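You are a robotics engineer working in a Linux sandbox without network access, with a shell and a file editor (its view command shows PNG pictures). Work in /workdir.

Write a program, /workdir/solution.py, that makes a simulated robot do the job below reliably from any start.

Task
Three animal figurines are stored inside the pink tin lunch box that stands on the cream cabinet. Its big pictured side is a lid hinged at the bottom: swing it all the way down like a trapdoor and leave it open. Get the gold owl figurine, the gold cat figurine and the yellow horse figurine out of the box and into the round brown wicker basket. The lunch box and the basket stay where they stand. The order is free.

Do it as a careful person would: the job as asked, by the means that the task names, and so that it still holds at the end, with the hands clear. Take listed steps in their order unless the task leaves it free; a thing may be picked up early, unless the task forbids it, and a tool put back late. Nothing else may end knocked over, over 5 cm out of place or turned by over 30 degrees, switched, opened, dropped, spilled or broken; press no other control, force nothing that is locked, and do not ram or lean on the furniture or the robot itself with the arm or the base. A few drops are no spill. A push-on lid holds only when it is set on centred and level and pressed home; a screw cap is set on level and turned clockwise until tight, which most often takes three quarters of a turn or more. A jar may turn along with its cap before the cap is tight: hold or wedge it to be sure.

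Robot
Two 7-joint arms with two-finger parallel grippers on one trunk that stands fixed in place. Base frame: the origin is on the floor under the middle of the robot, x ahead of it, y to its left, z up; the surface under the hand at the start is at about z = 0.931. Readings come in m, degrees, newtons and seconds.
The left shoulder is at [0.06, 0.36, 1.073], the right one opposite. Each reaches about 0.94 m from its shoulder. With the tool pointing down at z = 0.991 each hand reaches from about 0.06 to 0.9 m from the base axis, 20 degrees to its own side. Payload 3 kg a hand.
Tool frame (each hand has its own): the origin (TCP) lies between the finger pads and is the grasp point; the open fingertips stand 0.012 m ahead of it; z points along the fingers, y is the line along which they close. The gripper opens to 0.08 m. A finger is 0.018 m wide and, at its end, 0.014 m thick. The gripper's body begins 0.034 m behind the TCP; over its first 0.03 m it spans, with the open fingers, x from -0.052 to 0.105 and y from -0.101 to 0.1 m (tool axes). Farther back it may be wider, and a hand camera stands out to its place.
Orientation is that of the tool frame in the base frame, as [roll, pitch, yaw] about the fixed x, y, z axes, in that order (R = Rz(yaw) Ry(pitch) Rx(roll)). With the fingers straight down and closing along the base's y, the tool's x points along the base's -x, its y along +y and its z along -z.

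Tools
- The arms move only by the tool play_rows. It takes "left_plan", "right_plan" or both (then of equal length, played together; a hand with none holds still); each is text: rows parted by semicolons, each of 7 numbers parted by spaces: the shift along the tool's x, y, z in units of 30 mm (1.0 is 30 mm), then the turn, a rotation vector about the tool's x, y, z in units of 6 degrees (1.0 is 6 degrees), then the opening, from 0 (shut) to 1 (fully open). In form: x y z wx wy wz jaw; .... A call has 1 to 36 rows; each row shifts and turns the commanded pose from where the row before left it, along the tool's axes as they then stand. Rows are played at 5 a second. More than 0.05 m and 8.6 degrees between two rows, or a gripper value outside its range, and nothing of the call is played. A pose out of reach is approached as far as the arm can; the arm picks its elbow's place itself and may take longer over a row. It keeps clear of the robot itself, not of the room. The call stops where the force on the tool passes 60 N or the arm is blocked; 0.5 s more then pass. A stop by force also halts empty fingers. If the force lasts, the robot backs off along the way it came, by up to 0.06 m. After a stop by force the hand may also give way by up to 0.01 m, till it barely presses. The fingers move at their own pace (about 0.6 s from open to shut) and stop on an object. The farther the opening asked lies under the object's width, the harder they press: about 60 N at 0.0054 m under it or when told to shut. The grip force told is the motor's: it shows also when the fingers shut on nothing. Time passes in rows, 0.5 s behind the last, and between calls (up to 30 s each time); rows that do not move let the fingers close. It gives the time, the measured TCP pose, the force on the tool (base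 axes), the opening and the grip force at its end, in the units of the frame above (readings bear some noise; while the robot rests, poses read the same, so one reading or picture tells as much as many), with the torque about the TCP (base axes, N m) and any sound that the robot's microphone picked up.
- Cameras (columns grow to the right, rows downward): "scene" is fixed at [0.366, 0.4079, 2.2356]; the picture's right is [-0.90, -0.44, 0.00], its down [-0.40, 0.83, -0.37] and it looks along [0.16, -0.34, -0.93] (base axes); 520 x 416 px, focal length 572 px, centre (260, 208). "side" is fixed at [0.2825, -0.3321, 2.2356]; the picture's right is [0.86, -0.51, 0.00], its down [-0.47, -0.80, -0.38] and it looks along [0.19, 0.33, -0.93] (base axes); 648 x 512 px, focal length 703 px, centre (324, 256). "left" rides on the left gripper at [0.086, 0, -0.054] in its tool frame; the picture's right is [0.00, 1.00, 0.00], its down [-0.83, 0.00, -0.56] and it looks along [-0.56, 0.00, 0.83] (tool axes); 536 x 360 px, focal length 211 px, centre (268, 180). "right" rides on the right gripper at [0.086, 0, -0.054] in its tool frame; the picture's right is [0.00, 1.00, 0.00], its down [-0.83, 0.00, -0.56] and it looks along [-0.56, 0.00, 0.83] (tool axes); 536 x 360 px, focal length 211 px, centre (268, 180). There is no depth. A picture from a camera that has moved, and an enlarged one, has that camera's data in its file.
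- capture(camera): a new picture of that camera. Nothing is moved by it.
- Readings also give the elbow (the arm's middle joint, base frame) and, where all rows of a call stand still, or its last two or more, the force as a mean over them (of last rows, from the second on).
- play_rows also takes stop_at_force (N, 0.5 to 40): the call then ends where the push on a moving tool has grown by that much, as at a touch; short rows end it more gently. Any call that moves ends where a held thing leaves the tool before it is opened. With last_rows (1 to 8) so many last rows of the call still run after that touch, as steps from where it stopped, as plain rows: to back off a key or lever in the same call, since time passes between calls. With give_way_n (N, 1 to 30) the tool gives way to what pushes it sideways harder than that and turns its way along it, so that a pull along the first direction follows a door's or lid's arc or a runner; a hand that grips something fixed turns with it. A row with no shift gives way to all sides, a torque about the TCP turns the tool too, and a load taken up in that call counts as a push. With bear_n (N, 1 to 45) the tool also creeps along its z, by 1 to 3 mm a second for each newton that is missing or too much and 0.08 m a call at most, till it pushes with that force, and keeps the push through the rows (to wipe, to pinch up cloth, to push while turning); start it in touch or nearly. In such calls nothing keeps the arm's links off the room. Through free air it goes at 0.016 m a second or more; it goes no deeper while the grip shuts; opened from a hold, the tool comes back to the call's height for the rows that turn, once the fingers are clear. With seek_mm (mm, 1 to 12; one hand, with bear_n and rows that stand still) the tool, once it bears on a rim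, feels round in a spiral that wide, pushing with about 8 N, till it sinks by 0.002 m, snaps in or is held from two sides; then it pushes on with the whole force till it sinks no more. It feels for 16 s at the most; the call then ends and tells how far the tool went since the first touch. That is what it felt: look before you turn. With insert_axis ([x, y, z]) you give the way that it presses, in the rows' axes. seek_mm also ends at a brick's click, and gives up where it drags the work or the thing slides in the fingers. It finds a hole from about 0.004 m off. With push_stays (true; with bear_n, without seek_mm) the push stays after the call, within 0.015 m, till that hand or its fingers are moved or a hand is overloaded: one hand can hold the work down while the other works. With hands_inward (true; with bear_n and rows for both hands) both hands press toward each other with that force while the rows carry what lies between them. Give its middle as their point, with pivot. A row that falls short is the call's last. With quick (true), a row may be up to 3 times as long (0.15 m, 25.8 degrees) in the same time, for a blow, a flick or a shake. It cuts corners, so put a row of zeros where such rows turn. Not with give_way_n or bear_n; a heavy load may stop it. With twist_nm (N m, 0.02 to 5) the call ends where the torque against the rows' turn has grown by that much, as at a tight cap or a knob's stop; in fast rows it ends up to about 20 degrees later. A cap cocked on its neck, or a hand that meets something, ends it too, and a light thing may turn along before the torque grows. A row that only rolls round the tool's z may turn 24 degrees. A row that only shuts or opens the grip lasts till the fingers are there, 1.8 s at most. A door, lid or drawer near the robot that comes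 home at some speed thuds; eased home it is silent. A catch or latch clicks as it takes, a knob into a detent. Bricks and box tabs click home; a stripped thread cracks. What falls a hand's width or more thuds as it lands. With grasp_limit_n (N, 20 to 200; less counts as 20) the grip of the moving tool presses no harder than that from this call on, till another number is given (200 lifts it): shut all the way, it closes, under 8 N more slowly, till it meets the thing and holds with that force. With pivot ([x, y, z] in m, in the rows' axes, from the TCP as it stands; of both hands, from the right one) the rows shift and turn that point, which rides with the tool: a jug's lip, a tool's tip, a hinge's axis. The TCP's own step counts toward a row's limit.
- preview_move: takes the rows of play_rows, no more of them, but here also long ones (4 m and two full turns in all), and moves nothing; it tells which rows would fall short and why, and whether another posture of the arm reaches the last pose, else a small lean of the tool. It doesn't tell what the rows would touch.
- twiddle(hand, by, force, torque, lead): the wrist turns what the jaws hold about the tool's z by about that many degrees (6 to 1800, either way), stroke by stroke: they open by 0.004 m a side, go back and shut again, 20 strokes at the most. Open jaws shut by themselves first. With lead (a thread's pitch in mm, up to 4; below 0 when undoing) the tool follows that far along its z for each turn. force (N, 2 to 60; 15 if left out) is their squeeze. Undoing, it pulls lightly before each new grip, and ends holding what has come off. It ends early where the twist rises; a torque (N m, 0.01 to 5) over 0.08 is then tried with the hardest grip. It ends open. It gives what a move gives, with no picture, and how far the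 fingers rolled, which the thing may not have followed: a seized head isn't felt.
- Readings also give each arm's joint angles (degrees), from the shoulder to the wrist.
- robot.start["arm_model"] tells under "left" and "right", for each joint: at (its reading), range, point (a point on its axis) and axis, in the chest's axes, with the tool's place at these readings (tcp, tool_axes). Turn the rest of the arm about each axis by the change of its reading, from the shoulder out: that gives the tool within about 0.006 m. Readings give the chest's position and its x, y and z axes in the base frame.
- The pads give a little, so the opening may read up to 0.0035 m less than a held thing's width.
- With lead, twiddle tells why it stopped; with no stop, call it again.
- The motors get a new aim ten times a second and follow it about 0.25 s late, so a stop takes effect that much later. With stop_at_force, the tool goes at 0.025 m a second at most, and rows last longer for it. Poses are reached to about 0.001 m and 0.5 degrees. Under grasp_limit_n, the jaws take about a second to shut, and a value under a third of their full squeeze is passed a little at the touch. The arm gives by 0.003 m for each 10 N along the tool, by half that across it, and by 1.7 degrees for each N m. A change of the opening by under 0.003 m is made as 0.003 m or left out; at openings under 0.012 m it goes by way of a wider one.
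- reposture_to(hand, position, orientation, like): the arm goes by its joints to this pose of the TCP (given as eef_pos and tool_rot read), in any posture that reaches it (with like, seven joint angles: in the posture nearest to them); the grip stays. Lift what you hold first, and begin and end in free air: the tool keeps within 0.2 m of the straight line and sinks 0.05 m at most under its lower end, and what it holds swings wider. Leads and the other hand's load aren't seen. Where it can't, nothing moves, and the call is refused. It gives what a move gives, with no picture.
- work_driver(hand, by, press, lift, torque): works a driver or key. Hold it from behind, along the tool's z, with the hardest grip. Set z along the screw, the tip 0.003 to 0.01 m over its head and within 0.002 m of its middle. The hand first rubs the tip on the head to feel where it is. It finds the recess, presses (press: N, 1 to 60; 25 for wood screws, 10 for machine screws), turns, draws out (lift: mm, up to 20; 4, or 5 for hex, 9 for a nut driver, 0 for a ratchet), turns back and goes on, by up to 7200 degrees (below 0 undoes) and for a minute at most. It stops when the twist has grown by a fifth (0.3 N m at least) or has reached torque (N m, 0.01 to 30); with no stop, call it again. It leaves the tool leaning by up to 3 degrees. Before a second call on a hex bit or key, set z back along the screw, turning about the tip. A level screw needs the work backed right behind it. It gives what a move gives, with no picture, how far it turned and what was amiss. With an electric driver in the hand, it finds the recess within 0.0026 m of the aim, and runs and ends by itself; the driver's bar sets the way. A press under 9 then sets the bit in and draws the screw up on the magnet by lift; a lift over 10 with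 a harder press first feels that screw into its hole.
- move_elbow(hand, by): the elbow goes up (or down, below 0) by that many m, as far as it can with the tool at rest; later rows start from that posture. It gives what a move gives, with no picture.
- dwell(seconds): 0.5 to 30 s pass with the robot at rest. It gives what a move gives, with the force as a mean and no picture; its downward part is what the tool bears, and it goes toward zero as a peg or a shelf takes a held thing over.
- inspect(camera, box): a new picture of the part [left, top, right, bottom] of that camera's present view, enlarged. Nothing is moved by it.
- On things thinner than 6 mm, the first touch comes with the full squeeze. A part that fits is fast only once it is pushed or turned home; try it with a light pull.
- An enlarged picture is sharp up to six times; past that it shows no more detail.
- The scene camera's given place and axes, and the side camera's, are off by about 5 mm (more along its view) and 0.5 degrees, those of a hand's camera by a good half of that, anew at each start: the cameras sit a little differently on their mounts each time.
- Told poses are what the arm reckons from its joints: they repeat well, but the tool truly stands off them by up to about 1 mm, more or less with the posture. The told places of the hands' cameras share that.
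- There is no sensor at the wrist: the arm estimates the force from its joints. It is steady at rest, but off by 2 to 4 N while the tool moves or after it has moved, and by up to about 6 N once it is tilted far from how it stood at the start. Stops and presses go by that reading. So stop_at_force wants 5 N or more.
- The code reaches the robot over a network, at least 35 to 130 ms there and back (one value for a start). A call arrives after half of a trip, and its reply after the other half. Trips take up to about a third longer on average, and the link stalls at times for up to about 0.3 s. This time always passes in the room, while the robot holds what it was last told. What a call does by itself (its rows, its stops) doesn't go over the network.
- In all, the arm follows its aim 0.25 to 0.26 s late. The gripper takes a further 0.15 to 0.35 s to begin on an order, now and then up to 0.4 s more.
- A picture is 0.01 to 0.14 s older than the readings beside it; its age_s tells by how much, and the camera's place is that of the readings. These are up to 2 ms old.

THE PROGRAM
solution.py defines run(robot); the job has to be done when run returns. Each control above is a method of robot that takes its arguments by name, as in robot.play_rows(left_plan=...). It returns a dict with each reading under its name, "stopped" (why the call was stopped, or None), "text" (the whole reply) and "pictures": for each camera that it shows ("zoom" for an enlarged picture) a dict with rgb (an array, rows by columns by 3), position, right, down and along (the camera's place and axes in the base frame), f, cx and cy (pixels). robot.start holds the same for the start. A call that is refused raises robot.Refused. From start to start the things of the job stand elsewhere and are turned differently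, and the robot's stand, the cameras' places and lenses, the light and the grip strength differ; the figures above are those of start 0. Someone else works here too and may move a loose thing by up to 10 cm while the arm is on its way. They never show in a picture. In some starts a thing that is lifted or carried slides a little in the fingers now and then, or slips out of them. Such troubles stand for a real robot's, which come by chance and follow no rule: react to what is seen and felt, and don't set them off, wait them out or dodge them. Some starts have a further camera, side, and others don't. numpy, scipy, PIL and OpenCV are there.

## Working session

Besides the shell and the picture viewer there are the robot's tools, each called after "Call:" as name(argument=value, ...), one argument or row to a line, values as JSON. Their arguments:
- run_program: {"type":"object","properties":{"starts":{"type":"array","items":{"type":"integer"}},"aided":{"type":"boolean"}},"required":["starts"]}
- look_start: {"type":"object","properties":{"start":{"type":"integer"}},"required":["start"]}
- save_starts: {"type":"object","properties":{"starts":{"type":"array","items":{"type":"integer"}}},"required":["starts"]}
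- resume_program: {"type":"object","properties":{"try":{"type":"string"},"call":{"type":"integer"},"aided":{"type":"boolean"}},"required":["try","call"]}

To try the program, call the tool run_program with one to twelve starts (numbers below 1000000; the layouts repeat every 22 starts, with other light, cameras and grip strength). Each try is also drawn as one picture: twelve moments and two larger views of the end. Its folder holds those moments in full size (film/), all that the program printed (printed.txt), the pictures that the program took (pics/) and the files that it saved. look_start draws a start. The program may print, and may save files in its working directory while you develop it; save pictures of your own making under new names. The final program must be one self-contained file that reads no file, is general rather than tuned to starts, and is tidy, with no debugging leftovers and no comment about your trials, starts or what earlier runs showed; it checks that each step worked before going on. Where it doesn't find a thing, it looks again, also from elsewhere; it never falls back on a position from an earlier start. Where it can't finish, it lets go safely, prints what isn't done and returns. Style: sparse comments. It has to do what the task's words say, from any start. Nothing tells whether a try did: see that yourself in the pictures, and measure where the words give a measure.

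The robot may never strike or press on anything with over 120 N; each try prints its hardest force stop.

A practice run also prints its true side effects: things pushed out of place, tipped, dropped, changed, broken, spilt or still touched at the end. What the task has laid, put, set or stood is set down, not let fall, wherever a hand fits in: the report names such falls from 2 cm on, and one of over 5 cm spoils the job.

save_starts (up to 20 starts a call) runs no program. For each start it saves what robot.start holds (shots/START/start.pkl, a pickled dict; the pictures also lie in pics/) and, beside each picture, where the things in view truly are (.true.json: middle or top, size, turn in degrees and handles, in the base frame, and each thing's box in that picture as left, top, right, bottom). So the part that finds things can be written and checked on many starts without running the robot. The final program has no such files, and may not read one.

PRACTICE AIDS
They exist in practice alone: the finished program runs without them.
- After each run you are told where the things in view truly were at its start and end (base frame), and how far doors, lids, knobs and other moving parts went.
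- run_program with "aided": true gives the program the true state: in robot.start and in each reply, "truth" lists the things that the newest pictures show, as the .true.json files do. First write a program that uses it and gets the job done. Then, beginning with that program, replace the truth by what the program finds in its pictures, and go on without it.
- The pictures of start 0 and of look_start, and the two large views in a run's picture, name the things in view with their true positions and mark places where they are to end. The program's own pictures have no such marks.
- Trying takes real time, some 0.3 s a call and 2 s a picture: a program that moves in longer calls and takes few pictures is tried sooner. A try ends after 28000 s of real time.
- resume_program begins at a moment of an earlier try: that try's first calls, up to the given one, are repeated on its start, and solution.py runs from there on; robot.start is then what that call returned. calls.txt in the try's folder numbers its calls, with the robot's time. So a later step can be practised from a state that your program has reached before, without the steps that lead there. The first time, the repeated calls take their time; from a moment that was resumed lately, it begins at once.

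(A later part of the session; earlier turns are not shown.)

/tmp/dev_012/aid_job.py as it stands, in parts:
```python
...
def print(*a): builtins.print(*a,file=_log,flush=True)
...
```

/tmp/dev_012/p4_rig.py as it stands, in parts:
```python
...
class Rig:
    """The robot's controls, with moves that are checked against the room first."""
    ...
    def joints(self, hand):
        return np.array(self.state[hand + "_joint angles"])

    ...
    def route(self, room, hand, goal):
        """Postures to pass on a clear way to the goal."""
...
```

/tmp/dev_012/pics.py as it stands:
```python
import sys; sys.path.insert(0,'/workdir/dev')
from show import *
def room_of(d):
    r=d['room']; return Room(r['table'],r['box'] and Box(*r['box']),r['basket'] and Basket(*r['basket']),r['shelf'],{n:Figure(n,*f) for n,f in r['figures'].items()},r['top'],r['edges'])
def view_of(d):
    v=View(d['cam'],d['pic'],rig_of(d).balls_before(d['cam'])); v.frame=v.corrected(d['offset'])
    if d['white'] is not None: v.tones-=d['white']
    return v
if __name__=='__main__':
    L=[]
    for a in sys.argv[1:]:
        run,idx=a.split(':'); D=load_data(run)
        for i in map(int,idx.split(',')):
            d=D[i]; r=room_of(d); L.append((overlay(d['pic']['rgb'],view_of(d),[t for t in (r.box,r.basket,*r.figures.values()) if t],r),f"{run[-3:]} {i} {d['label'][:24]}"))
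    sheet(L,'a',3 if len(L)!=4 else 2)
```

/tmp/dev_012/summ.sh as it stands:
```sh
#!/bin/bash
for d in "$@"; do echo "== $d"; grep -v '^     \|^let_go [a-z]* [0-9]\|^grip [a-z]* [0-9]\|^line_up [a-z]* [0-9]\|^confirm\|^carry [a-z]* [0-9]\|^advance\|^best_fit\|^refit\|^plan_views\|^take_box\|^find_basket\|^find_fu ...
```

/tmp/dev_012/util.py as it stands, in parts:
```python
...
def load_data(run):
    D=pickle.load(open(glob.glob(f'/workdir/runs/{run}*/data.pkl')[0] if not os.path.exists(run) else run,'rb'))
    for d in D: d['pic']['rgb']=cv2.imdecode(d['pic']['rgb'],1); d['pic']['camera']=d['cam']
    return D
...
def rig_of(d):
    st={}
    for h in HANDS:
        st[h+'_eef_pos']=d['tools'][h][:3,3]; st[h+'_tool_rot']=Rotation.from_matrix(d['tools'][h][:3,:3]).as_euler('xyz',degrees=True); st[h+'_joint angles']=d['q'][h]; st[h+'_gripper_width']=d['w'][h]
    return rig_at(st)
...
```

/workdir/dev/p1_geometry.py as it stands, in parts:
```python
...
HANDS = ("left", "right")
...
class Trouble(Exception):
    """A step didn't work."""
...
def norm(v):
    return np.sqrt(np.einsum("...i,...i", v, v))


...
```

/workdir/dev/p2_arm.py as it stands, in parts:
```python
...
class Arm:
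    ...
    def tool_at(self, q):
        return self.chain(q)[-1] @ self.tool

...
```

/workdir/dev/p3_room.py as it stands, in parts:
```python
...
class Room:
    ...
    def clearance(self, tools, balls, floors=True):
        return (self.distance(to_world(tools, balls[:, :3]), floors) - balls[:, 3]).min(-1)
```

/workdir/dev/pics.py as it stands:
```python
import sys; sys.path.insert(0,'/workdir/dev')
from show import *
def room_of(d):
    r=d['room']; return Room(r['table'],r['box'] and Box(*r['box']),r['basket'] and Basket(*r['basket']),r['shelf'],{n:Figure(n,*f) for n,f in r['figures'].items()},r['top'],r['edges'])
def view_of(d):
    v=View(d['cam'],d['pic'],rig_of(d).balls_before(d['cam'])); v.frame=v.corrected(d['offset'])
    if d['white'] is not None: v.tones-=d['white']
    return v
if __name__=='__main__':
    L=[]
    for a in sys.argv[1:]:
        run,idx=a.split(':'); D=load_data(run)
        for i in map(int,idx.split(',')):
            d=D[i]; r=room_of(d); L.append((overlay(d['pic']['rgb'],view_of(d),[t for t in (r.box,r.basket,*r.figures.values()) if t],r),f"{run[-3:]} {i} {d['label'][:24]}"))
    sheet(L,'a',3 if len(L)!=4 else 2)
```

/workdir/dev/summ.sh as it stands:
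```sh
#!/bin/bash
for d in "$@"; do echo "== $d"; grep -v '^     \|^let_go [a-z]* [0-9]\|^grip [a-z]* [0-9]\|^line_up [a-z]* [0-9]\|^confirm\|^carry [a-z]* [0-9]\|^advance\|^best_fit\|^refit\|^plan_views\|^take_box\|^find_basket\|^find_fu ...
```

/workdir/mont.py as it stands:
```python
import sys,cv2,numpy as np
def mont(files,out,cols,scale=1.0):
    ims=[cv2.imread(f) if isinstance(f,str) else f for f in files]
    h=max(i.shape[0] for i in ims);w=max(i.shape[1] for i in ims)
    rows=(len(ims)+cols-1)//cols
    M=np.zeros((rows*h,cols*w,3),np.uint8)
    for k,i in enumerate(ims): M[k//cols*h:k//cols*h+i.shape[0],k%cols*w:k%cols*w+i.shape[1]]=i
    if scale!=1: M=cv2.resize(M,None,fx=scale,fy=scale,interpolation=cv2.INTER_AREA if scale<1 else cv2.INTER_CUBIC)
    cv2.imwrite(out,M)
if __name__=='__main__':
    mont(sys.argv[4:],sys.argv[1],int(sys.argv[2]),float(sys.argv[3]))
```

```bash
cd /workdir && for s in 72 82 76; do dev/summ.sh runs/017_start$s | cut -c1-140; done; grep -h "best_fit.*Fingers" runs/017_start*/log.txt | awk '{printf "%s/%s ",$2,$5}'
```

```text
== runs/017_start72
survey  5.4s box err [ 0.3  1.4 -0.8 -0.   0.2 -0. ] true [0.603 0.111] basket err [ 1.3 -0.3 -0.8 -0.5  0.8] true [0.491, -0.219]
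plan_lid  0.3s ((10, -0.075, 1), 'left')
find_figure  2.3s 0.70 cat err [ 1.2 -0.3 -0.5] 2deg
find_figure  5.8s 0.61 horse err [ 0.   0.5 -0.3] 1deg
find_figure  3.4s 0.62 owl err [ 1.4  0.6 -1.2] 0deg
examine (array([0.623, 0.111, 0.929]), 0.11) 12.8s 0
plan_transfer  0.9s hand right lean 75 w 0.0110 open 0.0310 fall 0.000 cost 0.4 LID goal [0.456 0.074 0.999]
compare  0.1s 0.69 horse err [-3.   0.3 -0.2] 1deg | prior horse err [ 0.   0.5 -0.3] 1deg
compare  0.1s 0.66 horse err [-4.3  0.6  1.9] 1deg | prior horse err [-0.4  0.5  1.8] 0deg
plan_transfer  1.6s hand left lean 0 w 0.0110 open 0.0310 fall 0.000 cost 0.9 BASKET goal [ 0.484 -0.192  0.996]
compare  0.1s 0.69 horse err [-1.4  0.5  2. ] 1deg | prior horse err [-0.4  0.5  1.8] 0deg
compare  0.1s 0.68 horse err [-0.8 -0.2  0.2] 0deg | prior horse err [-0.9  0.2  0.4] 2deg
plan_transfer  3.7s hand right lean 80 w 0.0292 open 0.0372 fall 0.000 cost 2.6 LID goal [0.471 0.075 1.003]
compare  0.1s 0.76 cat err [-1.1  0.  -0.8] 0deg | prior cat err [ 1.2 -0.3 -0.5] 2deg
compare  0.1s 0.48 cat err [ 0.8 -0.   1.3] 7deg | prior cat err [ 2.4 -0.   1.5] 3deg
plan_transfer  2.5s hand right lean 0 w 0.0292 open 0.0492 fall 0.000 cost 0.3 BASKET goal [ 0.501 -0.245  0.996]
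compare  0.1s 0.60 cat err [0.8 0.9 1.6] 1deg | prior cat err [ 2.4 -0.   1.5] 3deg
compare  0.1s 0.42 cat err [ 5.1 -1.4  3.3] 27deg | prior cat err [3.1 1.3 3.3] 22deg
plan_transfer  2.6s hand left lean 50 w 0.0336 open 0.0416 fall 0.000 cost 3.0 LID goal [0.474 0.075 1.003]
compare  0.1s 0.58 owl err [ 3.  -0.2 -0.6] 3deg | prior owl err [ 1.4  0.6 -1.2] 0deg
compare  0.1s 0.05 owl lying? est [0.475 0.075 0.981] up 1.00 true [0.482, 0.044, 0.953] tilt 92 | prior owl lying? est [0.476 0.074 0.981] 
find_figure  7.8s 0.67 owl lying? est [0.49  0.045 0.952] up -0.04 true [0.482, 0.044, 0.953] tilt 92
examine (array([0.476, 0.074, 0.981]), 0.19) 8.3s 1
find_figure  5.5s 0.57 owl lying? est [0.49  0.045 0.954] up -0.03 true [0.482, 0.044, 0.953] tilt 92
examine (array([0.49 , 0.045, 0.952]), 0.08) 9.3s 0
plan_transfer  11.1s hand left lean 4 w 0.0341 open 0.0421 fall 0.000 cost -1.3 LID goal [0.474 0.069 0.954]
compare  0.1s 0.60 owl lying? est [0.49  0.046 0.954] up -0.03 true [0.482, 0.044, 0.953] tilt 92 | prior owl lying? est [0.49  0.045 0.954]
carry owl TROUBLE stopped in row 2 (left hand): the held thing left the tool; the commanded pose is now the measured one
find_figure  7.5s 0.64 owl lying? est [0.491 0.043 0.952] up -0.06 true [0.484, 0.042, 0.953] tilt 92
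examine (array([0.489, 0.045, 0.985]), 0.19) 8.0s 1
find_figure  4.9s 0.57 owl lying? est [0.491 0.043 0.953] up -0.04 true [0.484, 0.042, 0.953] tilt 92
examine (array([0.491, 0.043, 0.952]), 0.08) 8.5s 0
plan_transfer  10.6s hand left lean 29 w 0.0344 open 0.0424 fall 0.000 cost -1.1 LID goal [0.477 0.069 0.955]
compare  0.1s 0.58 owl lying? est [0.492 0.043 0.954] up -0.04 true [0.484, 0.042, 0.953] tilt 92 | prior owl lying? est [0.491 0.043 0.953]
compare  0.1s 0.61 owl lying? est [0.474 0.069 0.954] up -0.04 true [0.466, 0.068, 0.953] tilt 92 | prior owl lying? est [0.475 0.067 0.954]
plan_transfer  6.0s hand left lean 15 w 0.0409 open 0.0489 fall 0.030 cost 16.6 BASKET goal [ 0.472 -0.235  1.022]
compare  0.1s 0.55 owl lying? est [0.474 0.069 0.954] up -0.07 true [0.466, 0.068, 0.953] tilt 92 | prior owl lying? est [0.475 0.067 0.954]
compare  0.1s 0.04 owl lying? est [ 0.462 -0.217  1.001] up -0.70 true [0.462, -0.214, 0.944] tilt 101 | prior owl lying? est [ 0.463 -0.217
compare  0.1s 0.52 horse err [-1.8  0.4  0.1] 1deg | prior horse err [-4.  -0.   0.4] 0deg
compare  0.1s 0.55 cat err [0.3 0.1 3. ] 22deg | prior cat err [0.3 1.5 3.3] 22deg
find_figure  5.0s 0.54 owl lying? est [ 0.462 -0.22   0.945] up -0.14 true [0.462, -0.214, 0.944] tilt 101
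examine (array([ 0.491, -0.219,  0.924]), 0.09) 6.1s 0
== runs/017_start82
survey  5.9s box err [-0.9  1.1 -0.4  0.3  0.4 -0.3] true [0.663 0.125] basket err [-0.1 -0.7 -0.4 -0.4  1.2] true [0.653, -0.167]
plan_lid  0.3s ((10, -0.075, 1), 'left')
find_figure  1.9s 0.78 cat err [-0.5 -0.6 -0.4] 0deg
find_figure  5.2s 0.63 horse err [-1.6  0.5 -0.2] 0deg
find_figure  3.9s 0.71 owl err [ 0.4  1.2 -0.2] 0deg
examine (array([0.682, 0.126, 0.931]), 0.11) 12.3s 0
plan_transfer  1.0s hand left lean 75 w 0.0110 open 0.0310 fall 0.000 cost 0.2 LID goal [0.52  0.082 0.999]
compare  0.1s 0.72 horse err [-2.5  1.1 -0.1] 0deg | prior horse err [-1.6  0.5 -0.2] 0deg
compare  0.1s 0.64 horse err [-3.9  0.7  1.7] 1deg | prior horse err [-2.1 -0.5  1.7] 1deg
plan_transfer  1.3s hand right lean 0 w 0.0110 open 0.0310 fall 0.000 cost 0.4 BASKET goal [ 0.647 -0.14   0.994]
compare  0.1s -0.19 horse err [-81.9 -14.5   3.8] 4deg | prior horse err [-83.1 -17.5   3.7] 1deg
line_up horse TROUBLE the horse isn't where it was
compare  0.1s 0.77 cat err [ 1.5 -0.2 -0.7] 1deg | prior cat err [-0.5 -0.6 -0.4] 0deg
compare  0.1s 0.66 owl err [ 1.2  1.6 -0.4] 1deg | prior owl err [ 0.4  1.2 -0.2] 0deg
find_figure  5.3s 0.65 horse err [-0.6  0.1  0.7] 2deg
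examine (array([0.542, 0.081, 0.972]), 0.19) 6.1s 1
compare  0.1s 0.68 cat err [ 0.6 -0.2 -0.2] 1deg | prior cat err [-0.5 -0.6 -0.4] 0deg
find_figure  8.1s 0.46 horse err [-0.4  0.3  1.1] 2deg
examine (array([0.624, 0.099, 0.969]), 0.08) 9.8s 0
plan_transfer  0.7s hand right lean 0 w 0.0109 open 0.0309 fall 0.000 cost 0.7 BASKET goal [ 0.603 -0.167  0.994]
compare  0.1s 0.72 horse err [-0.6 -0.   1.6] 2deg | prior horse err [-0.4  0.3  1.1] 2deg
compare  0.1s 0.47 horse err [-4.3  0.3  8.1] 2deg | prior horse err [-3.5  2.3  8.4] 8deg
plan_transfer  4.2s hand right lean 50 w 0.0290 open 0.0350 fall 0.000 cost 3.4 LID goal [0.538 0.084 1.004]
compare  0.1s 0.72 cat err [ 1.6 -0.7  0. ] 0deg | prior cat err [ 0.6 -0.2 -0.2] 1deg
compare  0.1s 0.68 cat err [-1.6  0.6  1.9] 1deg | prior cat err [-0.6  1.5  2.2] 2deg
plan_transfer  2.3s hand right lean 10 w 0.0290 open 0.0490 fall 0.000 cost 0.4 BASKET goal [ 0.672 -0.148  0.997]
compare  0.1s 0.78 cat err [-0.8  0.4  2.2] 1deg | prior cat err [-0.6  1.5  2.2] 2deg
compare  0.1s 0.69 cat err [-1.1  0.3  1. ] 1deg | prior cat err [0.3 0.2 1.9] 1deg
plan_transfer  2.9s hand left lean 80 w 0.0336 open 0.0396 fall 0.000 cost 3.6 LID goal [0.537 0.082 1.001]
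compare  0.1s 0.63 owl err [-0.5 -0.2 -0.6] 1deg | prior owl err [ 0.4  0.2 -0.2] 0deg
compare  0.1s 0.51 owl err [-1.7  0.2  0.6] 2deg | prior owl err [-1.2  0.9  0.6] 1deg
plan_transfer  2.3s hand right lean 0 w 0.0336 open 0.0536 fall 0.000 cost 0.4 BASKET goal [ 0.657 -0.196  0.994]
compare  0.1s 0.72 owl err [0.1 0.4 0.2] 3deg | prior owl err [-1.2  0.9  0.6] 1deg
carry owl TROUBLE stopped in row 5 (right hand): the held thing left the tool; the commanded pose is now the measured one
find_figure  5.1s 0.75 owl err [-1.2 -0.4  2. ] 3deg
examine (array([0.54 , 0.08 , 1.069]), 0.19) 5.5s 1
find_figure  2.7s 0.62 owl err [-0.6 -0.9  1.5] 1deg
examine (array([0.542, 0.08 , 0.973]), 0.08) 3.4s 0
plan_transfer  2.0s hand right lean 0 w 0.0332 open 0.0532 fall 0.000 cost 0.3 BASKET goal [ 0.657 -0.198  0.994]
compare  0.1s 0.72 owl err [-0.2  0.3  1.3] 1deg | prior owl err [-0.6 -0.9  1.5] 1deg
compare  0.1s 0.36 owl err [0.7 0.2 1.5] 2deg | prior owl err [ 2.1 -0.9  1.8] 2deg
compare  0.1s 0.44 horse err [-0.7  1.9  7.6] 6deg | prior horse err [-1.9  2.   8.4] 8deg
compare  0.2s 0.71 cat err [-0.  -0.6  0.9] 2deg | prior cat err [ 1.5 -0.6  1.9] 1deg
compare  0.2s 0.56 owl err [ 0.3 -0.   1.3] 1deg | prior owl err [2.5 0.8 1.8] 2deg
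examine (array([ 0.653, -0.168,  0.926]), 0.09) 1.2s 0
== runs/017_start76
survey  6.9s box err [-2.9 -0.1  1.4 -0.  -0.4 -0.2] true [0.585 0.215] basket err [-4.8  2.6  0.4 -2.   0.3] true [0.846, -0.091]
plan_lid  0.3s ((10, -0.075, -1), 'left')
find_figure  2.0s 0.68 cat err [-2.4 -1.9  1.1] 1deg
find_figure  5.3s 0.53 horse err [-3.1 -1.7  0.4] 0deg
find_figure  4.1s 0.55 owl err [-2.5 -1.9  0.7] 0deg
examine (array([0.603, 0.214, 0.939]), 0.11) 12.4s 0
plan_transfer  0.9s hand right lean 75 w 0.0108 open 0.0308 fall 0.000 cost -0.1 LID goal [0.447 0.164 1.007]
compare  0.1s 0.68 horse err [-3.9 -0.   0.1] 1deg | prior horse err [-3.1 -1.7  0.4] 0deg
compare  0.1s 0.56 horse err [-5.6 -0.   1.5] 1deg | prior horse err [-4.  -0.1  1.6] 0deg
plan_transfer  0.9s hand right lean 10 w 0.0108 open 0.0308 fall 0.000 cost 0.6 BASKET goal [ 0.791 -0.088  1.001]
compare  0.1s 0.56 horse err [-5.1 -0.1  1.8] 1deg | prior horse err [-4.  -0.1  1.6] 0deg
compare  0.1s 0.65 horse err [-3.5  0.5  1.4] 1deg | prior horse err [-1.7 -1.8  1.7] 1deg
plan_transfer  2.3s hand right lean 80 w 0.0287 open 0.0327 fall 0.000 cost 5.3 LID goal [0.462 0.167 1.009]
compare  0.1s 0.68 cat err [-2.9  0.2  0.4] 2deg | prior cat err [-2.4 -1.9  1.1] 1deg
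compare  0.1s 0.57 cat err [-2.9  1.4  1.9] 1deg | prior cat err [-2.6  1.   1.7] 0deg
plan_transfer  2.3s hand right lean 20 w 0.0287 open 0.0487 fall 0.000 cost 1.1 BASKET goal [ 0.853 -0.113  1.005]
compare  0.1s 0.82 cat err [0.3 0.7 2.2] 1deg | prior cat err [-2.6  1.   1.7] 0deg
compare  0.1s 0.75 cat err [1.  0.2 0.9] 3deg | prior cat err [-0.  -1.2  1.6] 1deg
plan_transfer  3.2s hand left lean 80 w 0.0332 open 0.0372 fall 0.000 cost 4.7 LID goal [0.465 0.166 1.01 ]
compare  0.1s 0.52 owl err [-0.8 -2.3  0.5] 1deg | prior owl err [-2.5 -1.9  0.7] 0deg
compare  0.1s 0.65 owl err [-2.2 -2.5  1.4] 1deg | prior owl err [-4.6 -2.2  1.4] 1deg
plan_transfer  3.3s hand right lean 30 w 0.0332 open 0.0532 fall 0.016 cost 5.4 BASKET goal [ 0.85  -0.061  1.021]
compare  0.1s 0.67 owl err [-2.9 -1.   1.1] 13deg | prior owl err [-4.6 -2.2  1.4] 1deg
compare  0.1s 0.48 owl err [ 1.3  1.3 15.5] 3deg | prior owl err [ 3.   1.2 16.1] 1deg
compare  0.1s 0.05 horse err [ 0.1 -5.7  2.1] 1deg | prior horse err [-0.1 -5.6  1.7] 1deg
compare  0.1s 0.53 cat err [ 0.4 -1.1  2. ] 4deg | prior cat err [ 1.  -2.1  1.6] 1deg
compare  0.1s 0.23 owl err [ 2.9 -2.1 16.3] 7deg | prior owl err [ 3.4 -2.8 16.1] 1deg
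find_figure  6.9s 0.35 horse err [-2.6  2.   0.1] 2deg
find_figure  4.8s 0.43 owl err [2.6 1.8 0.4] 1deg
examine (array([ 0.842, -0.089,  0.934]), 0.09) 15.6s 0
0.0s/1.00 0.0s/1.00 0.0s/1.00 0.0s/0.98 0.1s/1.00 0.0s/1.00 0.1s/0.98 0.0s/1.00 0.0s/0.98 0.0s/1.00 0.0s/1.00 0.0s/1.00 0.0s/0.98 0.0s/1.00 0.0s/0.98 0.0s/1.00 0.7s/0.98 0.0s/1.00 0.0s/0.98 0.0s/0.98 0.0s/0.98 0.0s/1.00 0.0s/1.00 0.0s/0.95 
```

```bash
cd /workdir && grep -n -B12 -A22 "advance owl TROUBLE" runs/017_start79/log.txt | cut -c1-190 | head -60; cat dev/show.py | head -60
```

```text
355-best_fit  0.1s Box share 1.00 n 37
356-refit  0.1s Box share 1.00 n 37 views 1
357-refit  0.0s Basket share 0.77 n 22 views 1
358-     pic 70 scene 
359-     pic 71 side 
360-refit  0.1s Basket share 0.90 n 105 views 3
361-check_basket  0.1s box err [ 2.2  0.2  0.1  0.5  0.4 -0.7] true [0.674 0.255] basket err [ 0.5 -0.2 -0.4  0.2  1.1] true [0.604, -0.055]
362-     pic 72 left zoom
363-compare  0.1s 0.64 cat lying? est [0.562 0.195 0.966] up -0.39 true [0.564, 0.186, 0.96] tilt 112 | prior cat lying? est [0.561 0.194 0.967] up -0.37 true [0.564, 0.186, 0.96] tilt 112
364-confirm cat 0.4s 
365-advance cat 7.6s 
366-plan_transfer  2.3s hand left lean 50 w 0.0337 open 0.0417 fall 0.000 cost 6.2 LID goal [0.544 0.281 1.011]
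367:advance owl TROUBLE no clear way for the arm
368-plan_transfer  2.3s hand left lean 50 w 0.0337 open 0.0417 fall 0.000 cost 6.2 LID goal [0.544 0.281 1.011]
369:advance owl TROUBLE no clear way for the arm
370-plan_transfer  2.3s hand left lean 50 w 0.0337 open 0.0417 fall 0.000 cost 6.2 LID goal [0.544 0.281 1.011]
371-     #225 repo l 355.2 [0.5665, 0.0707, 1.0969] F [0.6, 0.6, -1.1] w 0.0795 q [ 21  -6   9 133 -15  24 -26] dq 0 gap 0.069 
372-     #226 repo l 356.9 [0.5527, 0.0458, 1.1807] F [1.7, 1.4, 0.1] w 0.0795 q [ 55 -12 -24 143  -6 -13  10] dq 1 gap 0.069 
373-     #227 repo l 358.9 [0.6032, 0.1351, 1.0679] F [0.0, 0.6, -0.1] w 0.0795 q [ 80  -5 -63 140 -31  -2  30] dq 1 gap 0.069 
374-     #228 repo l 360.7 [0.6308, 0.2815, 1.0254] F [0.3, 1.0, -0.3] w 0.0795 q [100   5 -97 138 -49   8  46] dq 4 gap 0.069 
375-     #229 repo l 362.4 [0.6474, 0.3043, 1.04] F [-1.6, 0.1, -1.4] w 0.0795 q [ 94  28 -92 140 -30  -4  66] dq 3 gap 0.069 
376-     #230 play l 363.2 [0.6473, 0.3038, 1.0401] F [-0.7, 0.6, -1.1] w 0.0795 q [ 94  28 -92 140 -30  -4  66]  gap 0.069 
377-     pic 73 left 
378-refit  0.0s Box share 0.76 n 17 views 1
379-     pic 74 scene 
380-     pic 75 side 
381-best_fit  1.8s Box share 0.84 n 176
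382-refit  1.9s Box share 0.83 n 175 views 3
383-refit  0.0s Basket share 0.00 n 0 views 1
384-     pic 76 scene 
385-     pic 77 side 
386-refit  0.1s Basket share 0.93 n 116 views 3
387-check_basket  0.1s box err [ 0.8  0.2  0.1  0.5  0.4 -0.7] true [0.674 0.255] basket err [ 0.4 -0.2 -0.4  0.1  1.1] true [0.604, -0.055]
388-     pic 78 left zoom
389-compare  0.1s 0.55 owl err [ 0.4 -0.2 -0.1] 4deg | prior owl err [1.7 0.3 0.4] 2deg
390-line_up owl 2.3s 
391-     #238 play l 370.4 [0.6473, 0.3038, 1.0401] F [-0.7, 0.4, -1.1] w 0.0405 q [ 94  28 -92 140 -30  -4  66]  gap 0.069 
import sys; sys.path.insert(0,'/workdir/dev')
from util import *
def sheet(ims,out,cols=3,w=536,h=360):
    tiles=[]
    for im,lab in ims:
        k=min(w/im.shape[1],h/im.shape[0]); t=np.zeros((h,w,3),np.uint8); r=cv2.resize(im,None,fx=k,fy=k,interpolation=cv2.INTER_AREA if k<1 else cv2.INTER_LINEAR)[:h,:w]
        t[:r.shape[0],:r.shape[1]]=r; cv2.putText(t,lab,(3,14),0,0.5,(0,0,0),3); cv2.putText(t,lab,(3,14),0,0.5,(255,255,0),1); tiles.append(t)
    while len(tiles)%cols: tiles.append(np.zeros((h,w,3),np.uint8))
    cv2.imwrite('/workdir/v/'+out+'.png',np.vstack([np.hstack(tiles[i:i+cols]) for i in range(0,len(tiles),cols)])[...,::-1])
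if __name__=='__main__':
    D=load_data(sys.argv[1]); import re
    print([(i,d['label'],d['cam']) for i,d in enumerate(D)])
    sheet([(d['pic']['rgb'],f"{i} {d['label']} {d['cam']}") for i,d in enumerate(D) if re.match(sys.argv[2],d['label'])],'a',4,450,320)
```

```bash
cd /workdir && grep -n -A26 "plan_transfer.*lean 50 w 0.0336" runs/017_start72/log.txt | grep -v "refit\|best_fit" | cut -c1-170; grep -A40 "plan_transfer.*lean 50 w 0.0336" runs/017_start72/log.txt | tail -14 | cut -c1-170; cat dev/track.py | head -20
```

```text
265:plan_transfer  2.6s hand left lean 50 w 0.0336 open 0.0416 fall 0.000 cost 3.0 LID goal [0.474 0.075 1.003]
266-     #156 repo r 241.0 [0.4417, -0.3405, 1.163] F [0.3, -1.9, 0.1] w 0.0795 q [ 10 -32  -6 136  -2  76 -85] dq 0 gap 0.080 
267-     #157 repo r 242.7 [0.3532, -0.4057, 1.2086] F [1.1, -0.8, 0.5] w 0.0795 q [ -4 -48  -4 140  -2  88 -52] dq 1 gap 0.080 
268-     #158 repo r 244.3 [0.2549, -0.4309, 1.2314] F [1.5, 0.1, 0.7] w 0.0795 q [-21 -63   0 143   0 100 -20] dq 0 gap 0.080 
269-     #159 repo l 246.8 [0.3529, 0.3295, 1.2018] F [2.4, -0.3, 0.4] w 0.0795 q [-22 -64  33 148  -3  77   7] dq 0 gap 0.080 
270-     #160 repo l 248.6 [0.4042, 0.2129, 1.1] F [3.2, -1.3, 1.3] w 0.0795 q [-25 -64  67 154  -7  55  34] dq 0 gap 0.080 
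271-     #161 repo l 249.9 [0.518, 0.1924, 1.0601] F [3.2, -0.5, 1.0] w 0.0795 q [-44 -47  74 148 -26  29  60] dq 0 gap 0.080 
272-     #162 repo l 251.3 [0.5856, 0.1638, 1.0298] F [1.3, -0.8, 1.0] w 0.0795 q [-62 -29  81 142 -43   4  85] dq 3 gap 0.080 
273-     #163 play l 252.0 [0.5865, 0.1636, 1.0288] F [1.2, -0.9, 0.9] w 0.0795 q [-63 -30  81 142 -44   3  85]  gap 0.080 
274-     pic 51 left 
276-     pic 52 scene 
277-     pic 53 side 
281-     pic 54 scene 
282-     pic 55 side 
285-check_basket  1.5s box err [ 0.9  1.5 -1.9 -0.1  0.  -1.9] true [0.603 0.111] basket err [ 1.  -0.3 -0.8  0.2  0.6] true [0.491, -0.219]
286-     pic 56 left zoom
287-compare  0.1s 0.58 owl err [ 3.  -0.2 -0.6] 3deg | prior owl err [ 1.4  0.6 -1.2] 0deg
288-line_up owl 3.8s 
289-     #171 play l 260.1 [0.5863, 0.1633, 1.0293] F [1.4, 0.1, -0.1] w 0.0406 q [-63 -30  81 142 -43   3  85]  gap 0.080 
290-     #172 play l 261.1 [0.6012, 0.1673, 1.0166] F [2.2, -0.2, -0.3] w 0.0406 q [-71 -31  87 140 -43   0  86]  gap 0.080 
291-     #173 play l 263.3 [0.6309, 0.1737, 0.991] F [1.8, -1.1, -0.1] w 0.0406 q [-84 -35  98 136 -42  -4  87]  gap 0.054 
     #174 play l 265.0 [0.6309, 0.1738, 0.991] F [1.9, -1.0, 0.2] w 0.0336 q [-84 -35  98 136 -42  -4  87]  gap 0.054 
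grip owl 0.0s 
     #175 play l 265.9 [0.6308, 0.1743, 0.9934] F [1.6, -0.1, -1.8] w 0.0336 q [-82 -44  95 138 -39 -10  91]  gap 0.057 
     #176 play l 266.7 [0.6301, 0.1753, 1.0016] F [2.4, 0.1, -1.1] w 0.0342 q [-81 -43  94 138 -40 -10  90]  gap 0.064 
     #177 play l 268.5 [0.5629, 0.1809, 1.007] F [2.8, 0.2, -1.2] w 0.0316 q [-62 -35  80 148 -41  -4  86]  gap 0.080 
     #178 play l 270.2 [0.4739, 0.0737, 1.0215] F [2.0, -1.2, -0.4] w 0.0316 q [-32 -34  72 149 -35  16  92]  gap 0.080 
     #179 play l 272.4 [0.4745, 0.0735, 1.0093] F [2.4, -0.2, 1.2] w 0.0316 q [-35 -35  75 150 -35  14  93]  gap 0.080 stopped in row 8 (left hand): the force on the tool
carry owl 0.0s 
     #180 play l 273.9 [0.475, 0.0743, 1.0094] F [2.3, -0.5, 0.3] w 0.0435 q [-36 -35  75 150 -35  14  93]  gap 0.080 
     #181 play l 275.9 [0.4743, 0.0744, 1.1039] F [2.5, -1.4, 0.0] w 0.0435 q [-17 -34  56 146 -29  26  79]  gap 0.080 
     #182 play l 277.7 [0.474, 0.0742, 1.1041] F [2.8, -1.3, -0.4] w 0.08 q [-17 -34  56 146 -29  26  79]  gap 0.080 
let_go owl 0.0s 
     pic 57 left 
best_fit  0.3s Box share 0.98 n 51
import sys; sys.path.insert(0,'/workdir/dev')
from util import *
run,name=sys.argv[1:3]
D=pickle.load(open(glob.glob(f'/workdir/runs/{run}*/data.pkl')[0],'rb')); last=None
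for i,d in enumerate(D):
    T=d['truth']
    if name+' figurine' not in T or 'lunch box lid' not in T: continue
    b=true_box(T); t=T[name+' figurine']
    s='box %s yaw %.1f | %s in box %s yaw %.0f tilt %s | basket rel %s'%(b.frame[:2,3],np.degrees(np.arctan2(b.frame[1,0],b.frame[0,0])),name,(to_local(b.frame,np.array(t['centre']))*1000).round(),t['yaw'],t['tilt'],(np.subtract(t['centre'],T['wicker basket']['centre'])*1000).round())
    if s!=last: print(i,d['label'][:14],s)
    last=s
```

```bash
cd /workdir && cat dev/util.py | head -50; cat > dev/t16.py <<'EOF'
from pics import *
import time
D=load_data('017_start79'); d=D[72]; room=room_of(d); room.figures=room_of(D[73]).figures; rig=rig_of(d)
goal=D[73]['q']['left']; print(rig.joints('left'),goal,rig.clearance(room,'left',np.array([rig.joints('left'),goal])))
for k in range(12):
    t=time.time()
    try: r=rig.route(room,'left',goal); way=[rig.joints('left'),*r]; print(len(r),'%.0f'%sum(norm(a-b) for a,b in zip(way,way[1:])),'%.1fs'%(time.time()-t))
    except Trouble as e: print(e,'%.1fs'%(time.time()-t))
EOF
cd dev; OMP_NUM_THREADS=1 python t16.py
```

```text
import json,glob,pickle,sys,os
sys.path.insert(0,'/workdir')
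import numpy as np,cv2
from mont import mont
np.set_printoptions(precision=4, suppress=True, linewidth=200)
for f in sorted(glob.glob('/workdir/dev/p[0-9]*.py')): exec(compile(open(f).read(),f,'exec'))
exec(open('/workdir/dev/aid_common.py').read())
def load_truth(s):
    T={};B=[]
    for k in (s%22,s%22+22):
        for f in glob.glob(f'/workdir/shots/{k}/pics/*.true.json'):
            for t in json.load(open(f))['things']:
                T[t['name']]=t
    return T
def load_start(s): return pickle.load(open(f'/workdir/shots/{s}/start.pkl','rb'))
def load_pic(f):
    f=f.replace('.png','').replace('.json','')
    c={k:np.array(v) if isinstance(v,list) else v for k,v in json.load(open(f+'.json')).items()}
    c['rgb']=cv2.imread(f+'.png')[...,::-1].copy(); return c
def proj(c,P):
    d=np.asarray(P)-c['position']; z=d@c['along']
    return np.stack([c['cx']+c['f']*(d@c['right'])/z,c['cy']+c['f']*(d@c['down'])/z],-1)-0.5
SPH=unit(np.random.default_rng(0).normal(size=(400,3)))
def draw_fig(im,c,fig,k=1,col=(0,255,0)):
    sh=fig.shape
    ring=heading(np.arange(0,360,15.))*sh.foot_radius
    for P in [np.vstack([ring,ring+sh.foot_height*UP])]+[m+(SPH*s)@turn(EY,p).T for m,s,p in sh.parts]:
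        u=(proj(c,to_world(fig.frame,P*fig.scale))+0.5)*k-0.5
        cv2.polylines(im,[cv2.convexHull((u*16).astype(np.int32))],True,col,1,cv2.LINE_AA,4)
def load_data(run):
    D=pickle.load(open(glob.glob(f'/workdir/runs/{run}*/data.pkl')[0] if not os.path.exists(run) else run,'rb'))
    for d in D: d['pic']['rgb']=cv2.imdecode(d['pic']['rgb'],1); d['pic']['camera']=d['cam']
    return D
class FakeRobot:
    Refused=ValueError
    def __init__(s,start): s.start=start
_RIG=[]
def rig_at(start):
    if not _RIG: _RIG.append(Rig(FakeRobot(load_start(0))))
    _RIG[0].state=dict(start); return _RIG[0]
def rig_of(d):
    st={}
    for h in HANDS:
        st[h+'_eef_pos']=d['tools'][h][:3,3]; st[h+'_tool_rot']=Rotation.from_matrix(d['tools'][h][:3,:3]).as_euler('xyz',degrees=True); st[h+'_joint angles']=d['q'][h]; st[h+'_gripper_width']=d['w'][h]
    return rig_at(st)
def overlay(rgb,view,things,room,k=1):
    im=cv2.resize((rgb*(0.55+0.45*view.free[...,None])).astype(np.uint8),None,fx=k,fy=k,interpolation=cv2.INTER_CUBIC)
    for t in things:
        s=t.outline(view.eye)[0][visible_strokes(t,view,room.with_thing(t)),0]
        for u in (view.project(s)+0.5)*k-0.5: cv2.circle(im,tuple((u*16).astype(int)),16,(0,255,255),-1,cv2.LINE_AA,4)
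[-10.9  -0.7  38.7 122.5 -26.3  61.4 -59.2] [ 94.4  28.5 -92.4 140.1 -29.7  -3.8  66.3] [0.0383 0.0189]
no clear way for the arm 0.3s
no clear way for the arm 0.3s
no clear way for the arm 0.3s
no clear way for the arm 0.3s
no clear way for the arm 0.3s
no clear way for the arm 0.3s
no clear way for the arm 0.3s
no clear way for the arm 0.3s
no clear way for the arm 0.3s
no clear way for the arm 0.3s
no clear way for the arm 0.3s
no clear way for the arm 0.3s
```

```bash
cd /workdir/dev && cat > t17.py <<'EOF'
from pics import *
import time
D=load_data('017_start79'); d=D[72]; room=room_of(d); room.figures=room_of(D[73]).figures; self=rig_of(d)
goal=D[73]['q']['left']; hand='left'
start = self.joints(hand)
ends = self.clearance(room, hand, np.array([start, goal]))
def clear(a, b, margin):
    a, b = np.broadcast_arrays(a, b)
    share = np.linspace(0, 1, int(np.abs(b - a).max() / 6) + 3)[:, None, None]
    q = (a + share * (b - a)).reshape(-1, 7)
    wanted = np.minimum(ends[0] + 0.0004 * norm(q - start), ends[1] + 0.0004 * norm(q - goal)) - 0.006
    return (self.clearance(room, hand, q) > np.minimum(wanted, margin)).reshape(len(share), -1).all(0)
arm = self.arms[hand]
print(self.clearance(room,hand,np.linspace(start,goal,15)))
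for margin, scatter in product((0.045, 0.03, 0.022), (12, 20, 35)):
    vias = start + self.random.uniform(0, 1, (100, 1)) * (goal - start)
    vias = np.clip(vias + self.random.normal(0, scatter, vias.shape), arm.low + 10, arm.high - 10)
    vias = vias[(self.clearance(room, hand, vias) > margin + 0.005) & (vias[:, 3] > 45)]
    A,B=vias[clear(start, vias, margin)], vias[clear(goal, vias, margin)]
    P=np.array(list(product(A,B)))
    print(margin,scatter,len(vias),len(A),len(B),clear(P[:,0],P[:,1],margin).sum() if len(P) else 0)
EOF
OMP_NUM_THREADS=1 python t17.py
```

```text
[ 0.0383  0.0226  0.0089 -0.0124 -0.0226 -0.0235 -0.0404 -0.0536 -0.0601 -0.0586 -0.0482 -0.0281 -0.0108  0.0107  0.0189]
0.045 12 14 11 0 0
0.045 20 22 12 0 0
0.045 35 19 9 0 0
0.03 12 15 10 0 0
0.03 20 23 15 0 0
0.03 35 20 16 0 0
0.022 12 16 12 0 0
0.022 20 19 17 0 0
0.022 35 24 19 0 0
```

```bash
cd /workdir/dev && cat > t17.py <<'EOF'
from pics import *
import time
from scipy.sparse.csgraph import dijkstra
def route2(self, room, hand, goal):
        """Postures to pass on a clear way to the goal."""
        arm, start = self.arms[hand], self.joints(hand)
        ends = self.clearance(room, hand, np.array([start, goal]))

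        def free(q, margin):
            wanted = np.minimum(ends[0] + 0.0004 * norm(q - start), ends[1] + 0.0004 * norm(q - goal)) - 0.006
            return self.clearance(room, hand, q) - np.minimum(wanted, margin)

        def clear(a, b, margin):
            return free(np.linspace(a, b, int(np.abs(b - a).max() / 6) + 3), margin).min() > 0

        for margin, scatter in product((0.045, 0.03, 0.022), (20, 35)):
            if clear(start, goal, margin):
                return [goal]
            vias = start + self.random.uniform(-0.2, 1.2, (500, 1)).clip(0, 1) * (goal - start)
            vias += self.random.normal(0, self.random.uniform(3, scatter, (500, 1)), vias.shape)
            vias = np.clip(vias, arm.low + 10, arm.high - 10)
            nodes = np.vstack([start, goal, vias[(free(vias, margin) > 0.008) & (vias[:, 3] > 45)][:120]])
            lengths = norm(nodes[:, None] - nodes) ** 2
            for _ in range(80):
                onward, way = dijkstra(lengths, indices=1, return_predecessors=True)[1], [0]
                while onward[way[-1]] > 0:
                    way.append(onward[way[-1]])
                if way[-1] != 1:
                    break
                blocked = [(a, b) for a, b in zip(way, way[1:]) if not clear(nodes[a], nodes[b], margin)]
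                if not blocked:
                    short = [0]
                    while short[-1] != 1:
                        short.append(next(b for b in way[::-1] if clear(nodes[short[-1]], nodes[b], margin)))
                    return list(nodes[short[1:]])
                for a, b in blocked:
                    lengths[a, b] = lengths[b, a] = 0
        raise Trouble("no clear way for the arm")
def trial(rig,room,hand,goal,f):
    t=time.time()
    try:
        r=f(rig,room,hand,goal); way=[rig.joints(hand),*r]; Q=np.vstack([np.linspace(a,b,30) for a,b in zip(way,way[1:])]); P=rig.arms[hand].tool_at(Q)[:,:3,3]
        return len(r),sum(norm(a-b) for a,b in zip(way,way[1:]))/norm(way[0]-goal),norm(np.diff(P,axis=0)).sum(),time.time()-t
    except Trouble as e: return 0,np.nan,np.nan,time.time()-t
R=[]
for run in sys.argv[1:]:
    D=load_data(run)
    for d,e in zip(D,D[1:]):
        for hand in HANDS:
            if np.abs(d['q'][hand]-e['q'][hand]).max()>25 and e['label'][:5] in('line_','exami') and e['room']['box']:
                room=room_of(e); rig=rig_of(d); o=HANDS[hand=='left']
                if e['cam']==hand: rig.state[o+'_joint angles']=e['q'][o]
                a,b=(trial(rig,room,hand,e['q'][hand],f) for f in (Rig.route,route2))
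                if a[0]!=1 or b[0]!=1: R.append(a+b)
R=np.array(R); print(R.round(2)); print(len(R),np.nanmean(R,0),(R[:,[0,4]]==0).sum(0))
EOF
OMP_NUM_THREADS=1 python t17.py 017_start79 017_start75 017_start72 017_start74 017_start76 017_start71 016_start66| tail -45
```

```text
 [2.   1.06 0.29 0.04 3.   1.05 0.18 0.04]
 [2.   1.07 0.71 0.04 3.   1.15 0.82 0.1 ]
 [2.   1.02 0.29 0.04 2.   1.02 0.32 0.03]
 [2.   1.09 0.38 0.02 3.   1.1  0.53 0.03]
 [2.   1.12 0.35 0.03 2.   1.11 0.79 0.06]
 [2.   1.17 1.24 0.17 3.   1.16 0.72 0.06]
 [2.   1.03 0.25 0.05 2.   1.03 0.24 0.03]
 [3.   1.17 0.71 0.04 3.   1.13 0.75 0.05]
 [3.   1.2  0.61 0.08 3.   1.17 0.49 0.07]
 [3.   1.4  1.35 0.07 4.   1.48 1.41 1.25]
 [3.   1.49 1.43 0.18 5.   1.37 1.   0.75]
 [2.   1.08 0.3  0.04 2.   1.05 0.33 0.04]
 [2.   1.14 0.1  0.04 2.   1.04 0.13 0.03]
 [2.   1.18 0.59 0.04 2.   1.13 0.36 0.12]
 [2.   1.08 0.89 0.07 2.   1.06 1.14 0.09]
 [2.   1.02 0.11 0.04 2.   1.03 0.16 0.03]
 [3.   1.28 0.8  0.05 3.   1.26 0.96 0.58]
 [2.   1.04 0.31 0.04 2.   1.01 0.22 0.05]
 [2.   1.13 0.66 0.04 3.   1.12 0.67 0.08]
 [2.   1.07 0.65 0.05 2.   1.03 0.48 0.04]
 [2.   1.08 0.16 0.04 2.   1.09 0.17 0.03]
 [2.   1.08 0.23 0.05 2.   1.04 0.19 0.04]
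 [2.   1.03 0.14 0.07 2.   1.01 0.13 0.03]
 [3.   1.35 1.29 0.13 4.   1.18 0.61 0.07]
 [2.   1.11 0.49 0.05 2.   1.18 0.56 0.41]
 [3.   1.15 0.76 0.03 3.   1.1  0.51 0.09]
 [2.   1.18 0.63 0.04 2.   1.11 0.46 0.03]
 [2.   1.06 0.58 0.03 2.   1.03 0.45 0.04]
 [2.   1.1  0.58 0.03 2.   1.12 0.54 0.31]
 [2.   1.09 0.25 0.03 3.   1.12 0.21 0.03]
 [2.   1.02 0.16 0.05 2.   1.02 0.31 0.04]
 [2.   1.06 0.65 0.02 2.   1.02 0.19 0.04]
 [3.   1.41 1.42 0.23 4.   1.34 1.53 1.23]
 [3.   1.16 0.86 0.05 4.   1.29 0.84 0.61]
 [3.   1.47 0.43 0.02 3.   1.19 0.45 0.07]
 [2.   1.06 0.24 0.03 2.   1.08 0.14 0.03]
 [2.   1.05 0.19 0.03 2.   1.1  0.22 0.03]
 [2.   1.06 0.27 0.03 2.   1.03 0.14 0.03]
 [2.   1.04 0.49 0.04 2.   1.03 0.42 0.05]
 [2.   1.04 0.34 0.09 2.   1.03 0.24 0.04]
 [2.   1.08 0.32 0.06 2.   1.04 0.22 0.03]
 [2.   1.03 0.2  0.07 2.   1.02 0.18 0.03]
 [2.   1.07 0.25 0.04 2.   1.14 0.33 0.03]
 [2.   1.02 0.26 0.06 2.   1.05 0.31 0.03]]
76 [2.1447 1.118  0.521  0.0587 2.4079 1.1051 0.4966 0.1273] [1 0]
```

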